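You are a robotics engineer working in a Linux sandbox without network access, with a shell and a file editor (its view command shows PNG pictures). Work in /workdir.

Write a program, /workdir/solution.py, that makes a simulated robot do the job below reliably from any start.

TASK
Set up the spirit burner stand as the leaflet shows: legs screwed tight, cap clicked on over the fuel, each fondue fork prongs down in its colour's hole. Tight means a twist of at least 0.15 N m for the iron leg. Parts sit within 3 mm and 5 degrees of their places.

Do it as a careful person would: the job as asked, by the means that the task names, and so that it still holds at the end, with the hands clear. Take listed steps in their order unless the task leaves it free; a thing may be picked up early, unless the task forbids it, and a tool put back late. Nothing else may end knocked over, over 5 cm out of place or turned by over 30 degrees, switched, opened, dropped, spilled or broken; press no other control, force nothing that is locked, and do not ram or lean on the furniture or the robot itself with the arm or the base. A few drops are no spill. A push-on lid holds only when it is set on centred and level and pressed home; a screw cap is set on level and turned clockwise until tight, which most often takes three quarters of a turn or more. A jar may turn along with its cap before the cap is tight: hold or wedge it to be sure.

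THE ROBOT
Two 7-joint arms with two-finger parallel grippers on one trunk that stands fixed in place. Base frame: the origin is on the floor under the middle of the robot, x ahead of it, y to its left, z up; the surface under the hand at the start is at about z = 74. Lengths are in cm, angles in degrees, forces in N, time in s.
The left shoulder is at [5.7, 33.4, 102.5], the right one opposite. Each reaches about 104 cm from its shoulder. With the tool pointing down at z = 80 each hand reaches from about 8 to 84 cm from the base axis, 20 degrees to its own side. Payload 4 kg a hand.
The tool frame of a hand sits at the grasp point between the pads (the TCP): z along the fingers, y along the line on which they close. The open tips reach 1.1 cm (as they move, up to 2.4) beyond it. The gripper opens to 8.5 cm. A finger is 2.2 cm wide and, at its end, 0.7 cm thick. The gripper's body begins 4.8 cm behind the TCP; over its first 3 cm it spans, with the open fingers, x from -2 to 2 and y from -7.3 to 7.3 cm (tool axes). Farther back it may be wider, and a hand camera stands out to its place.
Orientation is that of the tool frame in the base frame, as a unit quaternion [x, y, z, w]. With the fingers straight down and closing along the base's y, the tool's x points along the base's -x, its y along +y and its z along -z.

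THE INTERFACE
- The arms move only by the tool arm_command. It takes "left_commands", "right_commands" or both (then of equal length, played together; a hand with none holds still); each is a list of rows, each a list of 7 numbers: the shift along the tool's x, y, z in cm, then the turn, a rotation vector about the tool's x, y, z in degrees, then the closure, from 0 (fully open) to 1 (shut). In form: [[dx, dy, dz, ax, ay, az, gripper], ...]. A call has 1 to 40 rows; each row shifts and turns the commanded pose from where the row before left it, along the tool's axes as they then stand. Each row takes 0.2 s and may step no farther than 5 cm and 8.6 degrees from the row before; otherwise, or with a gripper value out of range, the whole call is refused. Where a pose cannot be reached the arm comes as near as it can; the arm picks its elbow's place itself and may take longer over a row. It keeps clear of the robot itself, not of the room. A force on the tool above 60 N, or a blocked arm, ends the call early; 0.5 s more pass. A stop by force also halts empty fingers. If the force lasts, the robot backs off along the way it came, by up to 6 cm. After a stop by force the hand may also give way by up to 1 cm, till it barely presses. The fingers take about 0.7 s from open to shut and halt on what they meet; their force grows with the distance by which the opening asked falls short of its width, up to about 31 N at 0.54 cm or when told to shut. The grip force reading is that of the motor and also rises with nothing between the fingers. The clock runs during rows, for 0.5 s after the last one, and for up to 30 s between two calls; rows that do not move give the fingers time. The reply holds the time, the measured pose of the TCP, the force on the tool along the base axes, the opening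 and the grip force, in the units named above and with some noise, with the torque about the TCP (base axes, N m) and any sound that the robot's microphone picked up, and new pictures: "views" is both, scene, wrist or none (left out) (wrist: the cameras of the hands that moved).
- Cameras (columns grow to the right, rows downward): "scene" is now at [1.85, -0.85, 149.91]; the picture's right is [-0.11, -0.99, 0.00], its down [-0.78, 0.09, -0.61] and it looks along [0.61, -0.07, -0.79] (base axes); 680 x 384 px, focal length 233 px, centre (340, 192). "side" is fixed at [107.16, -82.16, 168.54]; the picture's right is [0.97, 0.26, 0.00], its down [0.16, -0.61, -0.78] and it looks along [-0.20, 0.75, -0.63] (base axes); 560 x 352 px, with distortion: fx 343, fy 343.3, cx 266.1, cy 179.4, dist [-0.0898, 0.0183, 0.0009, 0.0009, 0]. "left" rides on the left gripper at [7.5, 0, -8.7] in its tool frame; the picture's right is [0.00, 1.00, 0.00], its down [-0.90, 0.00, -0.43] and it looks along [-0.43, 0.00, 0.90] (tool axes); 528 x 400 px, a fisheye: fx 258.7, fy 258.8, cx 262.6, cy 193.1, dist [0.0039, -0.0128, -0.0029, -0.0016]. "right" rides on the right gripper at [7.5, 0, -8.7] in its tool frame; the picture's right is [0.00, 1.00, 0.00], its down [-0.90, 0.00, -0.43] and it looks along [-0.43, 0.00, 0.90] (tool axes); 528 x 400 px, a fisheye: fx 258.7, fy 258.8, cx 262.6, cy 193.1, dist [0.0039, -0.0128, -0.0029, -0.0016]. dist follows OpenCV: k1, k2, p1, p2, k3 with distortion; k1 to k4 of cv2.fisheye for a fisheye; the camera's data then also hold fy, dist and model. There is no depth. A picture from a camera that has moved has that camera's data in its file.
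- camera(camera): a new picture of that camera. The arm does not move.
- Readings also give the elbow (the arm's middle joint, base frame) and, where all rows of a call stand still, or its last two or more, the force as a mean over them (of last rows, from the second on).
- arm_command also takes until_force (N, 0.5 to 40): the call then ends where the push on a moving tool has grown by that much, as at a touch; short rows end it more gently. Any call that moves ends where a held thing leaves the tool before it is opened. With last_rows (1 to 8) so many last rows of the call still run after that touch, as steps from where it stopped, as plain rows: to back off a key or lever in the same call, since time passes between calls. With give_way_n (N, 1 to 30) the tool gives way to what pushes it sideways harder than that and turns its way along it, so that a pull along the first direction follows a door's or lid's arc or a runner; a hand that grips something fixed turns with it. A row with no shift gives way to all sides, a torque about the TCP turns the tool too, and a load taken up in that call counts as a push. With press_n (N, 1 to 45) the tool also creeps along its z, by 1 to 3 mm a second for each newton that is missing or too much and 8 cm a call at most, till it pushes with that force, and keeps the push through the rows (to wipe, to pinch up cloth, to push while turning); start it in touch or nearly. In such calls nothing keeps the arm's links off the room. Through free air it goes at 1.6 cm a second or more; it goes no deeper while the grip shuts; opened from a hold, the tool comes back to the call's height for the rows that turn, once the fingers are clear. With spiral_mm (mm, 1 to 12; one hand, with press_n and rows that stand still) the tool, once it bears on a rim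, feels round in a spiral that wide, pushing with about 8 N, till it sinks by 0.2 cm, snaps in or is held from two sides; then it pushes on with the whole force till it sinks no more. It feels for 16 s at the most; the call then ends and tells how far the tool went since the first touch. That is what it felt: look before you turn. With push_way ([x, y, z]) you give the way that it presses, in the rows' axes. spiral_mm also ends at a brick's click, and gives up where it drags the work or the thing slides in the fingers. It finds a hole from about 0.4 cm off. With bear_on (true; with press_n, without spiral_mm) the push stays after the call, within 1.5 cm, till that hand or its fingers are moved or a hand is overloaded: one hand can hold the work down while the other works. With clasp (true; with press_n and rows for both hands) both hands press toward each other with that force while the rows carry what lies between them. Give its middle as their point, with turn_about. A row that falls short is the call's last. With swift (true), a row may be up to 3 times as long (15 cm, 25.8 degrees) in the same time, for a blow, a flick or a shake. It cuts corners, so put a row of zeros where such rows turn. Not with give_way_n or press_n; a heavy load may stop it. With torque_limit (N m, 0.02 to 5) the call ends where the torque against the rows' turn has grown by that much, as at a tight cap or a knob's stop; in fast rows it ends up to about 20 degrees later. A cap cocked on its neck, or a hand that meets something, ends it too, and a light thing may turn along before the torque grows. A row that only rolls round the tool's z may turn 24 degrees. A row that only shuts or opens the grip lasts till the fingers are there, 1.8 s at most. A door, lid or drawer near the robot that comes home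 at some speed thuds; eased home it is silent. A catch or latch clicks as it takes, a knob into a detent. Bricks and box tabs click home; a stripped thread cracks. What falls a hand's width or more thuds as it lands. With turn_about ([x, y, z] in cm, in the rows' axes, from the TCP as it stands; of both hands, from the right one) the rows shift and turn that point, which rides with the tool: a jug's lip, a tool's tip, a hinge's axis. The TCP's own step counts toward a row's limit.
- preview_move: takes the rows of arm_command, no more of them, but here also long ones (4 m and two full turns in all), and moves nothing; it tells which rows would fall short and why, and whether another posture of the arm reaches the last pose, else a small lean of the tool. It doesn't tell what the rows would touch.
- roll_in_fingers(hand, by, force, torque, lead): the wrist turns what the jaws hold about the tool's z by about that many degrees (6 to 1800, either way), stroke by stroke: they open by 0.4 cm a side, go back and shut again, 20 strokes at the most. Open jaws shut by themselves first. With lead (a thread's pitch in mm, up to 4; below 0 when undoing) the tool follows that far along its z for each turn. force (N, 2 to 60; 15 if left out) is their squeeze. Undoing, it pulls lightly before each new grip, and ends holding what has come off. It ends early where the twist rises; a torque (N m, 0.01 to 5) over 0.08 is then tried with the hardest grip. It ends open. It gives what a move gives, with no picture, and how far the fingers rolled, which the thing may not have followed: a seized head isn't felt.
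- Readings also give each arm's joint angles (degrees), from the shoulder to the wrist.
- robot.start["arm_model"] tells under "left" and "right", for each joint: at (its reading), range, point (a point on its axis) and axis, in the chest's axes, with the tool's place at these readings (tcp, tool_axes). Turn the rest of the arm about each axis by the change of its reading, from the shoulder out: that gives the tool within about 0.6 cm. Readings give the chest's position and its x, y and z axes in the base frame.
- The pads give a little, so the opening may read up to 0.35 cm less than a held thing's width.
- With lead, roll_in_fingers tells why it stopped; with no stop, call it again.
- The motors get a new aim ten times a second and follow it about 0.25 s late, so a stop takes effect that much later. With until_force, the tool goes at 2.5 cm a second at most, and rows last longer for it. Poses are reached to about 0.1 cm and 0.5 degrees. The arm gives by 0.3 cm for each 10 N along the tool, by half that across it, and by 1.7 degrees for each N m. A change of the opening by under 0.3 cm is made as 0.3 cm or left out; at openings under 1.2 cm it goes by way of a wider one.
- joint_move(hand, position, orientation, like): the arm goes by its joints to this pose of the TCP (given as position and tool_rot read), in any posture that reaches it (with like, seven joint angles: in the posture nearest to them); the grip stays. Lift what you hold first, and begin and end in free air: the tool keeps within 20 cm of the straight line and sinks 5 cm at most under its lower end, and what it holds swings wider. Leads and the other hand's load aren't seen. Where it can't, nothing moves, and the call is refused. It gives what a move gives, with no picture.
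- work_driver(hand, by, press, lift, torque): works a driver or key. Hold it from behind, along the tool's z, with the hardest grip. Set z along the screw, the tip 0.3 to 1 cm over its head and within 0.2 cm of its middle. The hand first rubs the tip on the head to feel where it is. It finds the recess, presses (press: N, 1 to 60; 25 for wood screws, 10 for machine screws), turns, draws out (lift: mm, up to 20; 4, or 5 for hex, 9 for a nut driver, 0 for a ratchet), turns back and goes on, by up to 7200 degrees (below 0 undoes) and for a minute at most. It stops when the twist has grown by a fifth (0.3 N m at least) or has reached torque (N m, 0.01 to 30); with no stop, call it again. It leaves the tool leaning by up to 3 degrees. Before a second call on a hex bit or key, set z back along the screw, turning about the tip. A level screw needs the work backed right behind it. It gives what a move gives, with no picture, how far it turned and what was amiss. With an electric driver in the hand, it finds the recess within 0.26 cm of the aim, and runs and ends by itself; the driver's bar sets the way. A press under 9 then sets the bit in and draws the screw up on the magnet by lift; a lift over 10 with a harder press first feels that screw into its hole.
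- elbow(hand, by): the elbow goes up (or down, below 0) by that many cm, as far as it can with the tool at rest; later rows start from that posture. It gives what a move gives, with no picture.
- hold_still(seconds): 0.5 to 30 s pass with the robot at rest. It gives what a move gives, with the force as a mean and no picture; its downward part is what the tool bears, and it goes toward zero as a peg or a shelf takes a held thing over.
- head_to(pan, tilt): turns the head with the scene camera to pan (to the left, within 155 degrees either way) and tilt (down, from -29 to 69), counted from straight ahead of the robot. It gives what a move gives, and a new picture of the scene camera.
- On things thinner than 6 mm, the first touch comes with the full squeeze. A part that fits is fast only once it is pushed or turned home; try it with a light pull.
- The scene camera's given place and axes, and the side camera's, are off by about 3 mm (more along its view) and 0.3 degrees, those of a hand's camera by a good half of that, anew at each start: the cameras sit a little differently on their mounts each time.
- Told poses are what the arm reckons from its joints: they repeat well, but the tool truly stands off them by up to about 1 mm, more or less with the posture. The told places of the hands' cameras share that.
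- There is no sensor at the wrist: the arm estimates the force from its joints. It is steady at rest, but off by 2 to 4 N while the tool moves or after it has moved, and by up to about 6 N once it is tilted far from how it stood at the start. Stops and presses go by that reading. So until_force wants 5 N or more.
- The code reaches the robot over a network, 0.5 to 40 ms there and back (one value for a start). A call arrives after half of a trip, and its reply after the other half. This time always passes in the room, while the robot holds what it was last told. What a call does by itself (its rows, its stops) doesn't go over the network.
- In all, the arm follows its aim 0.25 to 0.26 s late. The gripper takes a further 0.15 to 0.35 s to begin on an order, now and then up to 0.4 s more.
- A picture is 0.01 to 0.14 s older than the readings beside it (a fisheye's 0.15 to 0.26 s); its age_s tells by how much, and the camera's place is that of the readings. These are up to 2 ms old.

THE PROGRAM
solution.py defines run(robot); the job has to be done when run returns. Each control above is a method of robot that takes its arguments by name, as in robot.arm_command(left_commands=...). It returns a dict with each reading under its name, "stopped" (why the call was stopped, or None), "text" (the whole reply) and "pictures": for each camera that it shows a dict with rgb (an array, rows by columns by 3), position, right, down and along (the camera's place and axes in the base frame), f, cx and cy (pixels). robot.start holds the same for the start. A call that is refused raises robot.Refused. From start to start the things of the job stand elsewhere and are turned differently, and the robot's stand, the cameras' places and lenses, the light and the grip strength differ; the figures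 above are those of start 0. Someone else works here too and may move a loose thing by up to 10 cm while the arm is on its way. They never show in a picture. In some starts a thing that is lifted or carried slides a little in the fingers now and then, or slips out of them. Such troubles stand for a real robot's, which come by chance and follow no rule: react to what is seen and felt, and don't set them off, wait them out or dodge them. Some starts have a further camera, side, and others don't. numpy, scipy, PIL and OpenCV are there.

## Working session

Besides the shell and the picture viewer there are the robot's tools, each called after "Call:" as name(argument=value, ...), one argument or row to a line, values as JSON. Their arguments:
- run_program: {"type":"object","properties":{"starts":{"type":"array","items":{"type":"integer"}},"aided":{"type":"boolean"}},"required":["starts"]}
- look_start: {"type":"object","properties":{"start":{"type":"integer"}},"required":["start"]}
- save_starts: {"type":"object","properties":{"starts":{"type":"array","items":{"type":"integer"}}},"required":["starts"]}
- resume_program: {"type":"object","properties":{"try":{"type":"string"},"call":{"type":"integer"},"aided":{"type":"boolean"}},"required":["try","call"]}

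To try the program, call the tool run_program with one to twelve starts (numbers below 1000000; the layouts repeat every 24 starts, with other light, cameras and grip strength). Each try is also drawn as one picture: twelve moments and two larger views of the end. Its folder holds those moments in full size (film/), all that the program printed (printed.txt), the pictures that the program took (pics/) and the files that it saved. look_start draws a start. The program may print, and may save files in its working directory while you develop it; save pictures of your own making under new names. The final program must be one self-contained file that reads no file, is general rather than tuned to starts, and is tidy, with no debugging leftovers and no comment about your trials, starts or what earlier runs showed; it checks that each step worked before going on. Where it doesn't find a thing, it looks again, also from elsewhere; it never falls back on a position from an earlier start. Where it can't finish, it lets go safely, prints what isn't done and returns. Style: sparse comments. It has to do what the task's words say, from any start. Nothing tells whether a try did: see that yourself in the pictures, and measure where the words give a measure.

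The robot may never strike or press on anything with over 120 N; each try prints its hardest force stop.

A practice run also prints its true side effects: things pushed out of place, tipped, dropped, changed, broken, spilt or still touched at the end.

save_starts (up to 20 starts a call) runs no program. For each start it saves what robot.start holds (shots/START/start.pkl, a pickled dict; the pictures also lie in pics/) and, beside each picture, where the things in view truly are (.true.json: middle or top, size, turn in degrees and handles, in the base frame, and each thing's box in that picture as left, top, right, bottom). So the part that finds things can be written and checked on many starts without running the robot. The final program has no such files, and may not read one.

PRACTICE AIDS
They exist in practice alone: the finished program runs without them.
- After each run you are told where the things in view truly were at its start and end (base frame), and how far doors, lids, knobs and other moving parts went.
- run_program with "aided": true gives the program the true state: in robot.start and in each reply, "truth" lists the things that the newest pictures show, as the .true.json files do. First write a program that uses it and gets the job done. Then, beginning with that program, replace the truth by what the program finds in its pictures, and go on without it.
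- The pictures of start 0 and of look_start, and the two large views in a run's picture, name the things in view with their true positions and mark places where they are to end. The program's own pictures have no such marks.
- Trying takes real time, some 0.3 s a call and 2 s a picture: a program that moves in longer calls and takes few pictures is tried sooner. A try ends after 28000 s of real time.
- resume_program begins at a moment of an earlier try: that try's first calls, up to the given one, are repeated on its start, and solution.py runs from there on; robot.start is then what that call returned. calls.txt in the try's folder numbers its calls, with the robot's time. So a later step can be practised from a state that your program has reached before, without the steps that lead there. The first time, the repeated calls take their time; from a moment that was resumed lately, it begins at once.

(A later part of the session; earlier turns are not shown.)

```bash
cd /workdir && cat src/e_parts.py
```

```text
BLUISH, REDDISH, ORANGE = vec(-1, 0, 1), vec(1, -1.25, 0), vec(1, -0.5, -1)
TINTS = {"red": vec(0.6, -1, 0), "yellow": vec(0.3, 0.4, -1), "green": vec(-1, 1, 0), "blue": vec(-1, 0, 1)}


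def lying(p, yaw):
    return Pose(p, turn(UP, yaw) @ turn(Y, 90))


def pinch(point, yaw, tilt, width, floor):
    """The tool pose whose fingers close over the point and reach down to the floor height."""
    lean = np.sin(np.radians(tilt))
    tips = at_height(point, floor + 1.1 * abs(lean)) + 0.9 * lean * heading(yaw)
    return Pose(tips, tool_axes(yaw, tilt)).back(finger_tip(width))


def lying_grasps(point, yaw, width, depth, fine):
    """Grasps across a part whose top points to yaw; the fine ones lean so that it can be stood up."""
    return [(pinch(point, yaw + 180 * side, tilt * (2 * side - 1), width, point[2] - depth), abs(tilt - 40 * fine) / 30)
            for tilt in ((45, 35, 25) if fine else range(-45, 46, 15)) for side in (0, 1)]


class Hold:
    """Grips, in a part's frame, on a place of this width; the fingers open to gape around it."""

    def __init__(self, pose, width, gape, grasps):
        self.width, self.gape = width, gape
        self.grips = [pose.inverse() @ tool for tool, _ in grasps]
        self.costs = np.array([cost for _, cost in grasps])


class Thing:
    """Something on the table. Its origin is the middle of its foot; symmetry is a turn that leaves it the same."""
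    solids, looks, symmetry = (), (), 360
    pivot, slant, slack = vec(0, 0, 0), 8, vec(0.8, 0.8, 0, 0, 0, 6)

    def __init__(self, name):
        self.name, self.pose, self.home = name, None, None
        self.sure, self.hints, self.refuted, self.spoilt = False, [], [], []
        self.skin = np.concatenate([solid.skin() for solid in self.solids])
        self.middle = (self.skin.min(0) + self.skin.max(0)) / 2
        self.radius = norm(self.skin - self.middle).max()

    @property
    def centre(self):
        return self.pose @ self.middle

    def look_for(self, pose):
        return min(self.looks, key=lambda look: abs(look.stance.z[2] - pose.z[2]))

    def alike(self, a, b):
        """Whether two roughly found poses agree."""
        look = self.look_for(a)
        pivot, level = look.stance.inverse() @ look.pivot, look.stance.R[0]
        turned = wrap(bearing(a.R @ level) - bearing(b.R @ level), look.period)
        return norm(a @ pivot - b @ pivot) < 3 and abs(turned) < 20 and abs(a.z[2] - b.z[2]) < 0.5

    def is_at(self, pose):
        return self.pose is not None and self.alike(pose, self.pose)

    def turned_right(self, pose, view):
        return pose

    def nearest(self, pose):
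        """The same place, unrolled if it lies, else turned as near to the known pose as the symmetry allows."""
        if abs(pose.z[2]) < 0.7:
            return Pose(pose.p, turn(UP, bearing(pose.z)) @ turn(Y, between(pose.z, UP)))
        if self.pose.z[2] * np.sign(pose.z[2]) < 0.7:
            return pose
        return pose @ flat([0, 0, 0], self.symmetry * round((pose.inverse() @ self.pose).yaw / self.symmetry))

    def holds(self, pose, fine):
        """A fine hold is one that serves to fit the part, any other only to move it."""
        pose = self.levelled(pose)
        return [Hold(pose, self.width, self.gape, self.grasps(pose, fine))]

    def levelled(self, pose):
        return pose.about(pose @ self.pivot, align(pose.z, pose.z * (UP if abs(pose.z[2]) > 0.7 else [1, 1, 0])))


class Board(Thing):
    """Its origin lies under the burner's seat, its x points to the fork block."""
    plate = Solid([-9.93, -9.45, 0], [17.45, 9.45, 2], bevel=0.15)
    block = Solid([12.5, -8.2, 2], [16.5, 8.2, 7])
    seat = drum(3.05, 2, 2.7)
    studs = 6.4 * heading(vec(90, 210, 330)) + 2 * UP
    solids = (plate, block, seat, *(drum(0.235, 2, 2.8, stud[:2]) for stud in studs))
    holes = {colour: vec(14.5, 4 * i - 6, 7.05) for i, colour in enumerate(TINTS)}
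    width, gape, play, pivot = 6.1, 8.4, 2.0, vec(5, 0, 2)
    discs = [patch(colour, around(0.8, 7, 6, hole[:2])) for colour, hole in holes.items()]
    border = [patch("cork", lattice([-9.1, -5, 0, 5], [-8.6, 8.6], [2])),
              patch("wood", np.r_[lattice([-9, -4, 1, 6], [-11.8, 11.8], [1]), lattice([-12.3], [-8, 0, 8], [1])])]
    looks = [Look([patch("cork", np.r_[around(4.5, 2), around(8.3, 2, 20)])], discs[2:] + border, turn=5, step=1.0),
             Look(discs[:1], discs[1:] + 3 * border[:1] + border[1:], pivot=holes["red"], turn=6)]

    def outline(self, eye):
        low = [self.plate.outline(eye, DARK, 1.0), self.seat.outline(eye, (DARK, BLUISH)),
               wall(circle(2.58, 2.7, (DARK, BLUISH), count=48, inward=True), 0.7, eye),
               *(stud.outline(eye, (BRIGHT, BLUISH)) for stud in self.solids[3:])]
        discs = [circle(1.35, 7.05, TINTS[colour], hole[:2], 24) for colour, hole in self.holes.items()]
        holes = [circle(0.47, 7.05, DARK, hole[:2], 12) for hole in self.holes.values()]
        return np.concatenate([unhidden(np.concatenate(low), eye, [self.block]), *discs, *holes])

    def grasps(self, pose, fine):
        return [(pinch(pose.p, yaw, tilt, self.width, pose.p[2] + 2.1), abs(tilt) / 30)
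                for yaw in range(0, 360, 15) for tilt in (0, 12, -12, 24, -24, 36, -36)]


class Leaflet(Thing):
    """Its origin is the middle of the sheet's lower edge, its x points to the reader."""
    lean = turn(Y, -30)
    sheet, foot = Solid([-0.2, -21, 0], [0.15, 21, 30.5], R=lean), Solid([-19.3, -21, 0], [0, 21, 0.3])
    solids = (sheet, foot, Solid([-19.3, -21, 0], [-7, 21, 12]))
    pivot, slack = vec(-5, 0, 0), vec(2, 2, 0.5, 0.5, 0.5, 6)
    across, high, deep = np.linspace(-18, 18, 7), np.linspace(3, 27, 6), np.linspace(-17, -4, 5)
    looks = [Look([], [rim(lattice([0], across, [0]), lean @ UP), rim(lattice([0], across, [30.5]) @ lean.T, lean @ -UP),
                       rim(lattice([0], [21], high) @ lean.T, -Y), rim(lattice([0], [-21], high) @ lean.T, Y),
                       patch("grey", lattice([0], across, [2, 5, 10]) @ lean.T)], turn=8, step=2.0),
             Look([], [rim(lattice([-19.3], across, [0]), X), rim(lattice(deep, [21], [0]), -Y), rim(lattice(deep, [-21], [0]), Y),
                       rim(lattice(deep, [21], [0]), -Y, 14), rim(lattice(deep, [-21], [0]), Y, 14), patch("card", [-19, 0, 0], -X),
                       *(patch("ground", lattice(np.linspace(-18, 6, 7), [side], [0])) for side in (-24, 24))], turn=8, step=2.0)]

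    def outline(self, eye):
        return np.r_[self.sheet.outline(eye, (BRIGHT, BLUISH), 1.5), unhidden(self.foot.outline(eye, (DARK, BLUISH), 1), eye, [self.sheet])]


class Rest(Thing):
    solids = (Solid([-8.5, -8.5, 0], [8.5, 8.5, 1.55]),)
    looks = [Look([patch("pine", np.r_[around(3, 0.6, 8), around(6, 0.6)])],
                  [patch("pine", lattice([-7, -3.5, 0, 3.5, 7], [-8, -4.2, 0, 4.2, 8], [0.6])),
                   patch("wood", np.r_[lattice([-10, 10], [-8, -4.2, 0, 4.2, 8], [0.3]),
                                       lattice([-8, -4, 0, 4, 8], [-10, 10], [0.3])])], period=90, step=1.0)]


class Part(Thing):
    """A thing to be fitted. Steady and sliding say how far it may shift and turn between the fingers."""
    symmetry, play, tolerance = 0.1, 1.6, 0.4
    steady, sliding = vec(0.015, 0.05, 0.1, 0.2, 0.15, 0.2), vec(0.15, 0.1, 0.8, 0.5, 8, 0.5)

    def laid(self, spot):
        """The poses in which it may be put down at a spot on the table."""
        return self.stood(spot)

    def stood(self, spot):
        return [flat(spot, yaw) for yaw in range(0, 360, 30)]

    def trued(self, pose, view, pads):
        return pose

    def places(self, goal):
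        return [goal @ flat([0, 0, 0], yaw) for yaw in range(0, 360, max(15, self.symmetry))]


class Round(Part):
    """A drum. If it falls over, it is righted by quarter turns."""
    grip_floor, slant = 0.3, 30

    @property
    def height(self):
        return 2 * self.middle[2]

    def laid(self, spot):
        if self.pose.z[2] > 0.7:
            return self.stood(spot)
        rolls = range(0, 360, 30) if self.pose.z[2] < -0.7 else [0]
        return [lying(spot + self.width / 2 * UP, yaw) @ flat([0, 0, 0], roll) for yaw in range(0, 360, 30) for roll in rolls]

    def holds(self, pose, fine):
        """On its side it can also be moved by its faces."""
        if fine or abs(pose.z[2]) > 0.7:
            return super().holds(pose, fine)
        pose = self.levelled(pose)
        middle, yaw = pose @ self.middle, bearing(pose.z)
        grasps = [(pinch(middle, yaw + side, tilt, self.height, middle[2] - 1.2), 1 + abs(tilt) / 30)
                  for tilt in range(-45, 46, 15) for side in (90, -90)]
        return [*super().holds(pose, fine), Hold(pose, self.height, self.height + 2.2, grasps)]

    def grasps(self, pose, fine):
        if pose.z[2] < -0.7:
            return [(pinch(pose.p, pose.yaw + yaw, tilt, self.width, pose.p[2] - self.height + 0.3), 0)
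                    for yaw in range(0, 360, 30) for tilt in (45, -45)]
        if pose.z[2] < 0.7:
            return lying_grasps(pose @ (1.7 * UP), bearing(pose.z), self.width, 1.4, fine)
        tilts = (0, 12, -12) if fine else (0, 12, -12, 24, -24, 36, -36, 45, -45)
        floor = pose.p[2] + (self.grip_floor if fine else 0.3)
        return [(pinch(pose.p, yaw, tilt, self.width, floor), abs(tilt) / (8 if fine else 30))
                for yaw in range(0, 360, 15) for tilt in tilts]


class Cup(Round):
    solids = (drum(2.5, 0, 2.35),)
    width, gape, grip_floor, pivot = 4.9, 7.2, 0.95, 2 * UP
    looks = [Look([patch("copper", np.r_[around(2, 2.4), around(1, 2.4, 6)]), patch("ground", around(4.3, 1.2, 16))])]

    def outline(self, eye):
        tones = (REDDISH, BRIGHT, DARK)
        rim = circle(2.5, 2.35, tones, count=48)
        return np.r_[self.solids[0].outline(eye, tones), rim[facing(rim, eye) > 0], circle(2.16, 2.35, tones, count=48)]


class Tin(Round):
    solids = (drum(2.05, 0, 2.8),)
    width, gape, grip_floor, pivot = 4.1, 6.4, 1.5, 2.8 * UP
    looks = [Look([patch("gel", np.r_[around(1.4, 2.8), around(0.6, 2.8, 4)]), patch("ground", around(4, 2, 16))])]

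    def outline(self, eye):
        return circle(1.85, 2.8, BLUISH, count=60)


class Cap(Round):
    solids = (drum(2.85, 0, 2.2),)
    width, gape, pivot = 5.7, 7.8, 2.2 * UP
    looks = [Look([patch("grey", around(2.3, 2.2, 16)), patch("hole", around(0.25, 2.2, 3)),
                   patch("ground", around(4.4, 1.4, 16))])]

    def outline(self, eye):
        tones = (BLUISH, BRIGHT, DARK)
        rim = circle(2.85, 2.2, tones, count=60)
        return np.r_[self.solids[0].outline(eye, tones), rim[facing(rim, eye) > 0],
                     wall(circle(0.755, 2.2, tones, count=24, inward=True), 0.27, eye)]


class Ring(Part):
    solids = (drum(7.8, 0, 0.82), drum(5.6, 0.82, 1.5))
    width, gape, symmetry = 4.05, 6.2, 120
    steady, sliding = vec(0.05, 0.1, 0.1, 1.5, 0.5, 0.5), vec(0.3, 0.15, 0.5, 6, 6, 3)
    holes = Board.studs - 1.18 * UP
    looks = [Look([patch("iron", np.r_[around(7.2, 1, 24), around(4.5, 1, 16)]), patch("ground", around(2.3, 0.5)),
                   patch("ground", around(9, 0.5, 24))], step=1.0)]

    def outline(self, eye):
        found = [self.solids[0].outline(eye, (DARK, BLUISH), 0.5),
                 wall(circle(3.75, 0.82, (DARK, BLUISH), count=48, inward=True), 0.82, eye)]
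        for hole in self.holes:
            rim, slope = circle(0.42, 0.82, (DARK, BLUISH), hole[:2], 20, True), (eye - hole) / (eye - hole)[2]
            found.append(wall(rim, 0.82, eye)[np.abs(rim[:, 6:8] @ slope[:2]) >= slope[:2] @ slope[:2]])
        return np.concatenate(found)

    def turned_right(self, pose, view):
        """The pose turned so that its holes lie where they show."""
        pixels = [view.project(pose @ around(radius, 0.6, 360)) for radius in (6.4, 5.75, 7.1)]
        hole, inner, outer = (view.sample(view.rgb, ring) for ring in pixels)
        odd = np.minimum(norm(hole - inner), norm(hole - outer)) * np.all([view.sees(ring) for ring in pixels], 0)
        odd = np.sqrt(ndimage.gaussian_filter1d(odd, 2, mode="wrap")).reshape(3, 120).sum(0)
        return pose @ flat([0, 0, 0], wrap(np.argmax(odd) - 90, 120))

    def grasps(self, pose, fine):
        """Across the flat, with one of the holes under the camera."""
        found = []
        for hole, side, off, tilt in itertools.product((90, 210, 330), (1, -1), (60, 45, 75, 30), (0, 12, -12, 24, -24)):
            way = pose.yaw + hole + side * off
            tool = pinch(pose.p + 5.78 * heading(way), way + 90 * side, tilt, self.width, pose.p[2] + 0.12)
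            found.append((tool, abs(tilt) / (8 if fine else 30) + abs(off - 60) / 40))
        return found


class Pot(Part):
    """Its x points along the handle."""
    solids = (drum(6.42, 0, 6.2), Solid([6, -1.2, 3.7], [13.4, 1.2, 6.8]))
    width, gape, symmetry, pivot = 0.55, 3.4, 360, 6 * UP
    steady, sliding = vec(0.05, 0.1, 0.1, 2, 0.5, 1), vec(0.3, 0.15, 0.6, 6, 8, 4)
    looks = [Look([patch("orange", around(6.17, 6.2, 24)), patch("cream", np.r_[around(5, 6.2), around(2.5, 6.2, 6)]),
                   patch("orange", around(6.3, 4, 24), around(1, -0.25, 24))],
                  [patch("orange", lattice([9, 10, 11, 12, 12.8], [-0.6, 0.6], [5.4]))], turn=8, step=0.8)]

    def outline(self, eye):
        root, end = vec(7.5, 0, 4.83), vec(12.8, 0, 5.5)
        aside = unit(np.cross(end - root, eye - root))
        handle = np.concatenate([segment(root + 0.98 * out, end + 1.19 * out, out, ORANGE, 0.3) for out in (aside, -aside)])
        rim = circle(6.4, 6.18, ORANGE, count=90)
        return np.r_[circle(5.92, 6.18, vec(-0.6, 0.5, 0.5), count=90), unhidden(handle, eye, self.solids[:1]),
                     rim[(facing(rim, eye) < -0.05) & (rim[:, 0] < 6)]]

    def grasps(self, pose, fine):
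        """On the rim, best with the handle in the camera's sight."""
        found = []
        for way, side, tilt in itertools.product(range(60, 301, 15), (1, -1), (0, 12, -12, 24, -24)):
            tool = pinch(pose @ (6.15 * heading(way)), pose.yaw + way + 90 * side, tilt, self.width, pose.p[2] + 3.8)
            found.append((tool, abs(tilt) / (10 if fine else 30) + (0 if 50 < side * wrap(way) < 125 else 1.5)))
        return found


class Leg(Part):
    solids = (drum(1.24, 0, 1.2), drum(0.56, 1.2, 5), drum(1.25, 5, 6.85), drum(0.7, 6.85, 8.5), drum(0.3, 8.5, 9.4))
    shape = Lathe((1.24, 0), (1.24, 0.95), (0.555, 1.57), (0.555, 4.98), (1.05, 4.98), (1.24, 5.2), (1.24, 6.6),
                  (1.0, 6.85), (0.555, 6.85), (0.7, 8.48), (0.31, 8.48), (0.31, 9.18), (0.1, 9.4))
    width, gape, collar, pivot, slant = 2.48, 4.8, 5.95, 4.7 * UP, 30
    looks = [Look([patch("brass", around(0.6, collar, 4))],
                  [patch("iron", lattice([0], [-0.7, 0, 0.7], [0.6])), patch("iron", lattice([0], [0], [2, 3, 4.1, 8])),
                   patch("ground", np.r_[lattice([0], [-2, 2], [2.6, 3.8, 9]), lattice([0], [0], [-1.8, 10.8])])],
                  lying([0, 0, TABLE + 1.25], 0), (0, 0, collar)),
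             Look([patch("brass", around(1, 6.4, 8)), patch("iron", around(0.8, 0.8, 6)),
                   patch("iron", lattice([0], [0], [2, 3, 4, 8, 8.7])), patch("ground", around(3.2, 0, 12))])]
    glint = Look([patch("brass", np.r_[around(1, 0), around(0.5, 0, 6)])], stance=flat([0, 0, TABLE + 4]), step=0.4)

    def outline(self, eye):
        edges, behind = self.shape.outline(eye, DARK)
        brass, on_brass = (np.abs(z - 5.92) < 0.95 for z in (edges[:, 2], behind))
        edges[brass, 9:] = np.tile([0.2, 0, -1], 3)
        return edges[(behind < 0) | on_brass & ~brass]

    def spun(self, pose):
        return pose.about(pose @ (self.collar * UP), turn(UP, 180))

    def laid(self, spot):
        return [lying(spot + 1.25 * UP - 5 * heading(yaw), yaw) @ flat([0, 0, 0], roll)
                for yaw in range(0, 360, 30) for roll in (0, 24, -24)]

    def holds(self, pose, fine):
        """A lying leg can also be taken by its stem, with the hand leaning across it."""
        if fine or pose.z[2] > 0.7:
            return super().holds(pose, fine)
        pose = self.levelled(pose)
        stem, grasps = pose @ (3.3 * UP), []
        for roll, tilt, side in itertools.product((0, 14, -14, 21, -21, 27, -27, 31, -31), (0, 18, -18), (0, 180)):
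            R = turn(pose.z, roll) @ tool_axes(bearing(pose.z) + side, tilt)
            beyond = (1.1 - np.abs(R[2, :2]) @ [1.1, 1.8]) / -R[2, 2]
            if beyond > -0.05:
                grasps.append((Pose(stem, R).back(finger_tip(1.1) - beyond), 1 + (roll / 15) ** 2 + abs(tilt) / 9))
        return [*super().holds(pose, fine), Hold(pose, 1.1, 2.1, grasps)]

    def grasps(self, pose, fine):
        collar = pose @ (self.collar * UP)
        if pose.z[2] > 0.7:
            return [(Pose(collar, tool_axes(yaw, tilt)).back(1.4), abs(tilt) / 30)
                    for yaw in range(0, 360, 15) for tilt in ((0,) if fine else (0, 15, -15, 30, -30, 45, -45))]
        return lying_grasps(collar, bearing(pose.z), self.width, 1.1, fine)


class Fork(Part):
    """Its origin is between the points of the prongs, its z runs to the handle."""
    handle = Solid([-0.55, -0.55, 13], [0.55, 0.55, 22], bevel=0.1)
    solids = (handle, Solid([-0.2, -0.4, 0], [0.2, 0.4, 13]))
    width, gape, play, tolerance = 1.1, 3.0, 1.1, 2.5
    pivot, sliding = 17.5 * UP, vec(0.06, 0.1, 0.8, 0.5, 0.5, 0.5)

    def __init__(self, colour):
        super().__init__(colour + " fork")
        self.colour = colour
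        self.looks = [Look([patch(colour, [0, 0, 17.5])],
                           [patch(colour, lattice([0], [0], np.linspace(13.4, 21.6, 9))),
                            patch("ground", np.r_[lattice([0], [-1.5, 1.5], [14, 17.5, 21]), lattice([0], [0], [23.2])])],
                           lying([0, 0, TABLE + 0.55], 0), self.pivot, 180, 6, 0.5)]

    def outline(self, eye):
        shaft = unhidden(wire(2.8 * UP, 12.6 * UP, 0.42, eye), eye, [self.handle])
        handle = self.handle.outline(eye, TINTS[self.colour], 0.25)
        ends = handle[np.abs(handle[:, 5]) < 0.5]
        return np.r_[handle, ends, ends, shaft]

    def spun(self, pose, degrees=180):
        return pose.about(pose @ self.pivot, turn(pose.R[:, 0], degrees))

    def shaft(self, pose, view):
        """How plainly a shaft shows at about its place."""
        trials = [self.spun(pose, off) for off in range(-6, 7)]
        return max(np.median(edge_profiles(view, wire(3 * UP, 12 * UP, 0.42, trial.inverse() @ view.pose.p),
                                           trial, 2)[3], 0).max() for trial in trials)

    def turned_right(self, pose, view):
        """The lying pose or its reverse: as the fork is known to point or, if it is not, as its shaft shows."""
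        known = self.sure and not self.stands
        return max((pose, self.spun(pose)), key=lambda trial: trial.z @ self.pose.z if known else self.shaft(trial, view))

    def in_view(self, pose, view):
        return view.sees(view.project(pose @ [[0, 0, -0.3], [0, 0, 2.3]])).all()

    def is_reversed(self, pose, view):
        return self.in_view(pose, view) and self.prongs(pose, view)[1] + 3 * self.shaft(pose, view) < 0.5

    def prongs(self, pose, view):
        """The point, in the fork's frame, between the points of the prongs as they show, and how plainly they do."""
        ys, zs = np.arange(-30, 31) * 0.025, np.arange(-120, 220) * 0.05
        pixels = view.project(pose @ lattice([0], ys, zs)).reshape(len(ys), len(zs), 2)
        strip = ndimage.gaussian_filter(view.sample(view.rgb, pixels), (1, 1.5, 0))

        def contrast(odd, colour):
            return np.tanh(10 * np.maximum(odd, 0) / (colour.mean(2) + 25)) * view.sees(pixels)[24:37]

        def line(at):
            left, middle, right = (strip[24 + at + k:37 + at + k] for k in (-9, 0, 9))
            return contrast(np.minimum(norm(middle - left), norm(middle - right)) - norm(left - right) / 3, middle)

        def mean(shown, first, last):
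            return np.mean([np.roll(shown, -k, 1) for k in range(first, last)], 0)

        pair, gap = (np.sqrt(line(-12) * line(12)) + line(-12) + line(12)) / 3, strip[24:37]
        ends = mean(pair, -2, 10) - mean(pair, -14, -2) + mean(pair, 34, 46) - mean(pair, 49, 61)
        crotch = contrast(norm(mean(gap, 43, 46) - mean(gap, 47, 50)) / 4, gap)
        score = mean(pair, -2, 46) + 0.3 * ends + 0.2 * crotch
        likely = score - 0.8 * np.tanh((zs / 1.5) ** 2)
        near = np.exp(30 * (likely - likely.max()))
        i, j = ndimage.center_of_mass(near * (near > 0.1))
        return vec(0, ys[24] + 0.025 * i, zs[0] + 0.05 * j), score[round(i), round(j)]

    def trued(self, pose, view, pads):
        """The pose swung about the pads so that the prongs lie where they show."""
        seen, plain = self.prongs(pose, view)
        if plain < 0.6 or not self.in_view(pose, view):
            return pose
        eye, arm = view.pose.p, pose.p - pads.p
        ray = unit(pose @ seen - eye)
        nearest = eye + ray * (ray @ (pads.p - eye)) - pads.p
        return pose.about(pads.p, align(arm, nearest + ray * np.sqrt(max(arm @ arm - nearest @ nearest, 0))))

    @property
    def stands(self):
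        return self.pose.z[2] > 0.7

    @property
    def slant(self):
        return 45 if self.stands else 8

    def laid(self, spot):
        return [lying(spot + 0.55 * UP - 13 * heading(yaw), yaw) for yaw in range(0, 360, 30)]

    def stood(self, spot):
        return []

    def grasps(self, pose, fine):
        """A fine one leans toward the prongs, so that they stay in the camera's sight."""
        point, yaw = pose @ (15.8 * UP), bearing(pose.z)
        if fine:
            floor = max(point[2] - 1.1, TABLE + 0.1)
            return [(pinch(point, yaw, -tilt, self.width, floor), abs(tilt - 45) / 15) for tilt in (50, 45, 40)]
        return [(pinch(point, yaw + side, tilt, self.width, point[2] - 0.42), abs(tilt) / 30)
                for tilt in range(-45, 46, 15) for side in (0, 180)]


class World:
    def __init__(self):
        self.board, self.leaflet, self.rest = Board("board"), Leaflet("leaflet"), Rest("fork rest")
        self.cup, self.tin, self.cap = Cup("burner cup"), Tin("fuel tin"), Cap("burner cap")
        self.legs = [Leg(f"leg {number}") for number in (1, 2, 3)]
        self.ring, self.pot = Ring("pot ring"), Pot("caquelon")
        self.forks = [Fork(colour) for colour in Board.holes]
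        self.parts = [self.cup, self.tin, self.cap, *self.legs, self.ring, self.pot, *self.forks]
        self.things = [self.board, self.leaflet, self.rest, *self.parts]
        self.low, self.high = vec(14, -90), vec(112, 90)

    def known(self, skip=()):
        return [thing for thing in self.things if thing.pose is not None and thing not in skip]

    def put(self, thing, pose):
        """Sets a thing's pose; the fitted parts go along with the board."""
        thing.pose = pose
        if thing.home is not None:
            thing.home = self.board.pose.inverse() @ pose
        for part in self.parts:
            if thing is self.board and part.home is not None:
                part.pose = pose @ part.home

    def room(self, points, radii, skip=(), most=4.0):
        """The gap between each set of spheres and the things, up to most."""
        shape = points.shape[:-1]
        points, radii = points.reshape(-1, 3), np.broadcast_to(radii, shape).ravel()
        gap = np.full(len(points), most)
        low = np.flatnonzero(points[:, 2] - radii < TABLE + 28 + most)
        points, radii = points[low], radii[low]
        if self.leaflet.pose is None and self.leaflet not in skip:
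            # Until it is found, the leaflet may stand anywhere.
            gap[low] = np.minimum(most, points[:, 2] - radii - TABLE - self.leaflet.skin[:, 2].max())
        for thing in self.known(skip):
            near = np.flatnonzero(((points - thing.centre) ** 2).sum(1) < (thing.radius + radii + most) ** 2)
            for solid in set(thing.solids) - set(skip) if len(near) else ():
                gap[low[near]] = np.minimum(gap[low[near]], solid.distance(thing.pose, points[near]) - radii[near])
        return gap.reshape(shape).min(-1)

    def in_sight(self, points, eye, skip=()):
        seen = np.ones(len(points), bool)
        for thing in self.known([self.rest, *skip]):
            for solid in thing.solids:
                seen &= ~solid.crossing(thing.pose, points, eye)[0]
        return seen
```

```bash
cd /workdir && cat src/h_sight.py src/j_finder.py
```

```text
BALL = unit(box_edges([-1, -1, -1], [1, 1, 1], 3))
WIDE, NARROW = (20, 12, 7, 4, 2.5), (6, 3.5, 2.5, 2)
ASLANT = vec(0, 0, 0.7, 6, 6, 0)
PLAIN = 0.55


def best_of(fits):
    return max(fits, key=lambda fit: fit.score * min(1, fit.count / 90))


class Sight:
    """Keeps the world's poses in line with the pictures."""

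    def __init__(self, world, arms=()):
        self.world, self.arms = world, arms

    def painted(self, view, skip=()):
        """The view's paints, with the arms and the things not skipped blanked out."""
        view = copy.copy(view)
        view.free = view.free.copy()
        for arm in self.arms:
            if view.tool is None or norm(arm.pose.p - view.tool.p) > 5:
                for *centre, radius in arm.spheres():
                    if (centre - view.pose.p) @ view.pose.z > radius + 3:
                        view.hide(centre + radius * BALL, 1)
        for thing in self.world.known(skip):
            self.blank(view, thing)
        points = lattice(np.arange(28, 92, 1.5), np.arange(-57, 58, 1.5), [TABLE])
        points = points[self.world.room(points[:, None], 0.0, [self.world.leaflet]) > 1]
        pixels = view.project(points)
        near = view.sees(pixels) & (norm(points - view.pose.p) < 1.6 * (view.pose.p[2] - TABLE))
        colours = view.sample(view.rgb, pixels)[near]
        return Painted(view, np.median(colours if len(colours) > 20 else view.rgb[view.free > 0], 0))

    def blank(self, view, thing):
        world = self.world
        for solid in {world.board: [Board.block], world.leaflet: [Leaflet.sheet, Leaflet.foot], world.rest: []}.get(thing, thing.solids):
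            points = thing.pose @ solid.skin()
            points = points[unit(points - view.pose.p) @ view.pose.z > 0.25]
            if len(points) > 2:
                view.hide(points, 0)

    def matches(self, thing, painted, low, high, count, least):
        view, found = painted.view, [match for look in thing.looks for match in painted.search(look, low, high, count)]
        poses = [level for score, pose in sorted(found, key=lambda match: -match[0]) if score > least
                 for level in self.levels(thing, thing.turned_right(pose, view), view.pose.p)]
        twins = [other for other in self.world.known([thing]) if type(other) is type(thing) is Leg]
        return [pose for pose in poses if not any(leg.is_at(pose) for leg in twins)]

    def levels(self, thing, pose, eye):
        """A pose found as if on the table, raised along the line of sight where it may lie on something."""
        sight = eye - pose @ thing.pivot
        for base in (self.world.board, self.world.rest):
            if base.pose is not None and isinstance(thing, Part):
                plate = base.solids[0]
                raised = pose + sight * 2 * plate.half[2] / sight[2]
                overlap = [(plate.half - np.abs((base.pose @ plate.frame).inverse() @ level @ thing.skin))[:, :2].min(1).max()
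                           for level in (pose, raised)]
                if max(overlap) > 0:
                    return [raised] if min(overlap) > 2 else [pose, raised]
        return [pose]

    def find_table(self, view):
        """Bounds the table top by the stretch in which most is wood, along x and along y."""
        world, painted = self.world, self.painted(view)
        xs, ys = (np.arange(world.low[i], world.high[i]) for i in (0, 1))
        wood = view.sample(painted.map("wood"), view.project(lattice(xs, ys, [TABLE]))).reshape(len(ys), len(xs))
        for i, places, share in ((0, xs, wood[np.abs(ys) < 45].mean(0)), (1, ys, wood[:, np.abs(xs - 60) < 30].mean(1))):
            total = np.cumsum(share - 0.3)
            last = np.argmax(total - np.minimum.accumulate(total))
            world.low[i], world.high[i] = places[np.argmin(total[:last + 1])], places[last]

    def leaflet_in(self, view):
        """How plainly the leaflet shows, by its paints and its edges together, and where."""
        world, leaflet = self.world, self.world.leaflet
        painted = self.painted(view, world.things)

        def rated(start):
            fit = self.fit(leaflet, [view], start, leaflet.slack, WIDE[1:])
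            paints = max(painted.agreement(look.patches, fit.pose.p[None], fit.pose.R[None])[0] for look in leaflet.looks)
            return fit.score * paints, flat(at_height(fit.pose.p, TABLE), fit.pose.yaw)

        found = [rated(leaflet.pose)] if leaflet.pose else []
        if not found or found[0][0] < PLAIN:
            found += [rated(pose) for look in leaflet.looks for _, pose in painted.search(look, world.low, world.high + 5 * X[:2], 6)]
        return max(found, key=lambda pair: pair[0])

    def survey(self, view, wanted=None, least=0.55):
        """Looks for the loose things in a wide view; those that are not where they were become unsure."""
        world = self.world
        order = [world.board, world.pot, world.ring, world.rest, *world.forks, world.cup, world.tin, world.cap, *world.legs]
        loose = [thing for thing in order if thing.home is None and thing in (wanted or order)]
        painted = self.painted(view, loose)
        for thing in sorted(loose, key=lambda thing: not thing.sure):
            if thing.pose is not None and painted.near(thing.look_for(thing.pose), thing.pose) > 0.42:
                self.blank(painted.view, thing)
                continue
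            high = np.minimum(world.high - 2, [100, 90])
            poses = [pose for pose in self.matches(thing, painted, world.low + 2, high, 4, least)
                     if not any(thing.alike(pose, other) for other in thing.refuted)]
            if thing.sure:
                thing.sure, thing.hints = False, poses[:2]
            elif poses:
                world.put(thing, poses[0])
                self.blank(painted.view, thing)

    def fit(self, thing, views, pose, slack, reaches, frame=None, skip=()):
        return Fit(views, thing.outline, pose, slack, reaches, frame or Pose(pose @ thing.pivot),
                   lambda points, eye: self.world.in_sight(points, eye, [thing, *skip]),
                   0.7 if isinstance(thing, Fork) and not slack[2] else 0.2)

    def refined(self, thing, view, pose, slack, reaches):
        fit = self.fit(thing, [view], pose, slack, reaches)
        known = thing.sure and thing.is_at(fit.pose)
        pose = thing.turned_right(fit.pose, view) if isinstance(thing, Ring) and not known else fit.pose
        return self.fit(thing, [view], pose, slack, NARROW)

    def gap(self, part, pose):
        return self.world.room((pose @ part.skin)[None], 0.0, [part])[0]

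    def askew(self, part, view, pose):
        """Poses in which a part may lie aslant on something beside this one."""
        if self.gap(part, pose) > 1.5:
            return []
        point = pose @ part.pivot
        ray = (view.pose.p - point) / (view.pose.p - point)[2]
        return [pose.about(point, turn(heading(way), tilt)) + ray * rise
                for way, tilt in ((0, 0), *((way, 14) for way in range(0, 360, 60))) for rise in (-1, 0, 1)]

    def tumbled(self, leg, view, reach):
        """Poses in which a leg may lean on something, going by the brass and iron that show."""
        painted = self.painted(view, [leg, *(part for part in self.world.parts if isinstance(part, (Round, Ring)))])
        look, middle, eye, found = Leg.looks[0], leg.centre[:2], view.pose.p, []
        for _, spot in painted.search(Leg.glint, middle - reach, middle + reach):
            ray = unit(spot.p - eye)
            level = unit(np.cross(ray, UP + 0.01))
            sides = np.array([turn(ray, degrees) @ level for degrees in range(0, 360, 6)])
            for slope, height in itertools.product(heading(np.arange(-60, 61, 12)), TABLE + np.arange(1.5, 9)):
                axes = slope[0] * np.cross(ray, sides) + slope[1] * ray
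                R = np.stack([np.cross(sides, axes), sides, axes], -1)
                feet = eye + ray * (height - eye[2]) / ray[2] - Leg.collar * axes
                score = painted.agreement(look.keys + look.patches, feet, R)
                found.append((score.max(), Pose(feet[np.argmax(score)], R[np.argmax(score)])))
        return [pose for score, pose in sorted(found, key=lambda match: -match[0])[:20] if score > 0.4]

    def lying_on(self, part, view, best, guess, reach):
        """The fit of a part that rests aslant on something, if that is plainly better than the best level one."""
        places = [best.pose] if best.score > 0.5 else [guess] if part.is_at(guess) else [guess, part.pose]
        starts = [start for place in places for start in self.askew(part, view, place)]
        starts += self.tumbled(part, view, reach) if isinstance(part, Leg) else []
        fits = [self.refined(part, view, pose, part.slack + ASLANT, WIDE[1:]) for pose in starts]
        fits = [fit for fit in fits if fit.score > 0.65 and fit.matched > 1.2 * best.matched
                and (fit.pose @ part.skin)[:, 2].min() > TABLE - 0.4]
        return max(fits, key=lambda fit: fit.matched, default=best)

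    def flattened(self, part, view, best):
        """The level fit in place of a slanting one, unless it is plainly worse."""
        pose, eye = part.levelled(part.nearest(best.pose)), view.pose.p
        if between(pose.z, best.pose.z) < 0.5:
            return best
        best = self.refined(part, view, part.nearest(best.pose), part.slack, NARROW)
        point, height = pose @ part.pivot, (part.look_for(pose).stance @ part.pivot)[2]
        pose = pose + (eye - point) * (height - point[2]) / (eye - point)[2]
        level = best_of([self.refined(part, view, start, part.slack, WIDE[1:]) for start in self.levels(part, pose, eye)])
        return level if level.matched > 0.86 * best.matched else best

    def leaning(self, fork, view):
        """The best fit of a fork that leans on the rim of its hole."""
        rim = Pose(self.world.board.pose @ Board.holes[fork.colour])
        upright = Pose(rim.p - 5 * UP, align(fork.pose.z, UP) @ fork.pose.R)
        starts = [upright.about(rim.p, turn(np.cross(UP, way), 4)) + 0.25 * way for way in heading(np.arange(0, 360, 45))]
        return best_of([self.fit(fork, [view], start, [0.08, 0.08, 0.05, 3, 3, 8], WIDE[1:], rim) for start in starts])

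    def nearby(self, thing, view, reach):
        """The best fit at the known place or, failing that, within reach of it."""
        slack = thing.slack + ASLANT / 2 * (between(thing.pose.z, thing.levelled(thing.pose).z) > 2)
        best = self.refined(thing, view, thing.pose, slack, NARROW if thing.sure else WIDE)
        starts = [thing.pose]
        if best.score < (0.7 if thing.sure else 0.9) and reach:
            middle = (thing.pose @ thing.pivot)[:2]
            starts = self.matches(thing, self.painted(view, [thing]), middle - reach, middle + reach, 1, 0.3)[:4] or starts
            best = best_of([best, *(self.refined(thing, view, pose, thing.slack, WIDE) for pose in starts)])
        if best.score < 0.8 and reach and isinstance(thing, Leg) and best.pose.z[2] < 0.7:
            best = best_of([best, self.refined(thing, view, thing.spun(best.pose), thing.slack, WIDE[1:])])
        if best.score < 0.5 and not thing.sure:
            best = best_of([best, *(self.refined(thing, view, thing.pose + shift, thing.slack, WIDE[1:])
                                    for shift in 1.2 * heading(np.arange(0, 360, 60)))])
        if not reach or not isinstance(thing, Part):
            return best
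        if best.score < 0.7 or isinstance(thing, Leg) and self.gap(thing, best.pose) < -0.5:
            best = self.lying_on(thing, view, best, starts[0], reach)
        return self.flattened(thing, view, best)

    def locate(self, thing, view, reach=13):
        """Finds a thing near its known place in a hand's view; tells whether it did."""
        fit = self.leaning(thing, view) if isinstance(thing, Fork) and thing.stands else self.nearby(thing, view, reach)
        fitted = [leg for leg in self.world.legs if leg.home and leg is not thing and isinstance(thing, Leg)]
        if fit.score < 0.5 or fit.count < 45 or any(leg.is_at(fit.pose) for leg in fitted):
            return False
        self.world.put(thing, thing.nearest(fit.pose))
        thing.sure = True
        return True


class Finder:
    """Moves the head and the hands so as to see things."""

    def __init__(self, link, world, arms, sight, chooser):
        self.link, self.world, self.arms, self.sight, self.chooser = link, world, arms, sight, chooser

    def head_view(self, pan=0, tilt=52):
        for arm in self.arms:
            arm.park()
        self.link.call("head_to", pan=pan, tilt=tilt)
        return View(self.link.call("camera", camera="scene")["pictures"]["scene"])

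    def view_from(self, arm, joints):
        arm.other.park()
        if arm.opening < 8.45:
            arm.grip(8.5)
        arm.travel(joints)
        return arm.look()

    def inspect(self, thing, looks=2, reach=13):
        """Looks at the thing's place from close by; tells whether it is there."""
        used = []
        for _ in range(looks):
            arm, joints = self.chooser.viewpoint(thing, used)
            if arm is None:
                break
            view = self.view_from(arm, joints)
            used.append(view.pose.p)
            if self.sight.locate(thing, view, reach):
                return True
        return False

    def wide_views(self):
        """Views of the table, first by the head and then by the hands."""
        for pan, tilt in ((0, 52), (25, 48), (-25, 48)):
            yield self.head_view(pan, tilt)
        for x, y in ((50, 42), (78, 38), (78, 0), (52, 0), (50, -42), (78, -38)):
            tools = [aimed_at(vec(x, y, TABLE), 42, yaw, tilt) for yaw in range(0, 360, 30) for tilt in (-25, -5, 15)]
            arm, joints = self.chooser.best_posture(tools, [between(tool.R @ MOUNT.z, -UP) / 15 for tool in tools])
            if arm is not None:
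                yield self.view_from(arm, joints)

    def confirm(self, thing):
        """Checks the thing's supposed places one after the other."""
        guesses = ([thing.pose] if thing.pose is not None else []) + thing.hints
        thing.hints = []
        for guess in guesses:
            self.world.put(thing, guess)
            if self.inspect(thing):
                return True
            thing.refuted.append(guess)
        thing.pose = None
        return False

    def find(self, thing):
        if thing.sure or self.confirm(thing):
            return
        for least in (0.55, 0.4):
            thing.refuted = []
            for view in self.wide_views():
                self.sight.survey(view, [thing], least)
                if self.confirm(thing):
                    return
        raise Failed(f"the {thing.name} is nowhere to be seen")

    def find_leaflet(self):
        """Looks with the hands too unless the head sees it plainly; takes the sighting that the views bear out best."""
        leaflet, views, found = self.world.leaflet, [], []
        for view in self.wide_views():
            views.append(view)
            found.append(self.sight.leaflet_in(view))
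            if found[-1][0] > PLAIN and view.tool is None:
                break
        scores = [score * self.sight.fit(leaflet, views, pose, leaflet.slack, NARROW).score for score, pose in found]
        leaflet.pose = found[np.argmax(scores)][1]

    def refresh(self):
        """Looks over the table, and closely at whatever is not where it was."""
        view = self.head_view()
        score, pose = self.sight.leaflet_in(view)
        if score > PLAIN:
            self.world.leaflet.pose = pose
        self.sight.survey(view)
        unsure = [thing for thing in self.world.known([self.world.leaflet, self.world.rest]) if not thing.sure]
        for thing in sorted(unsure, key=lambda thing: thing.centre[1]):
            self.confirm(thing)
```

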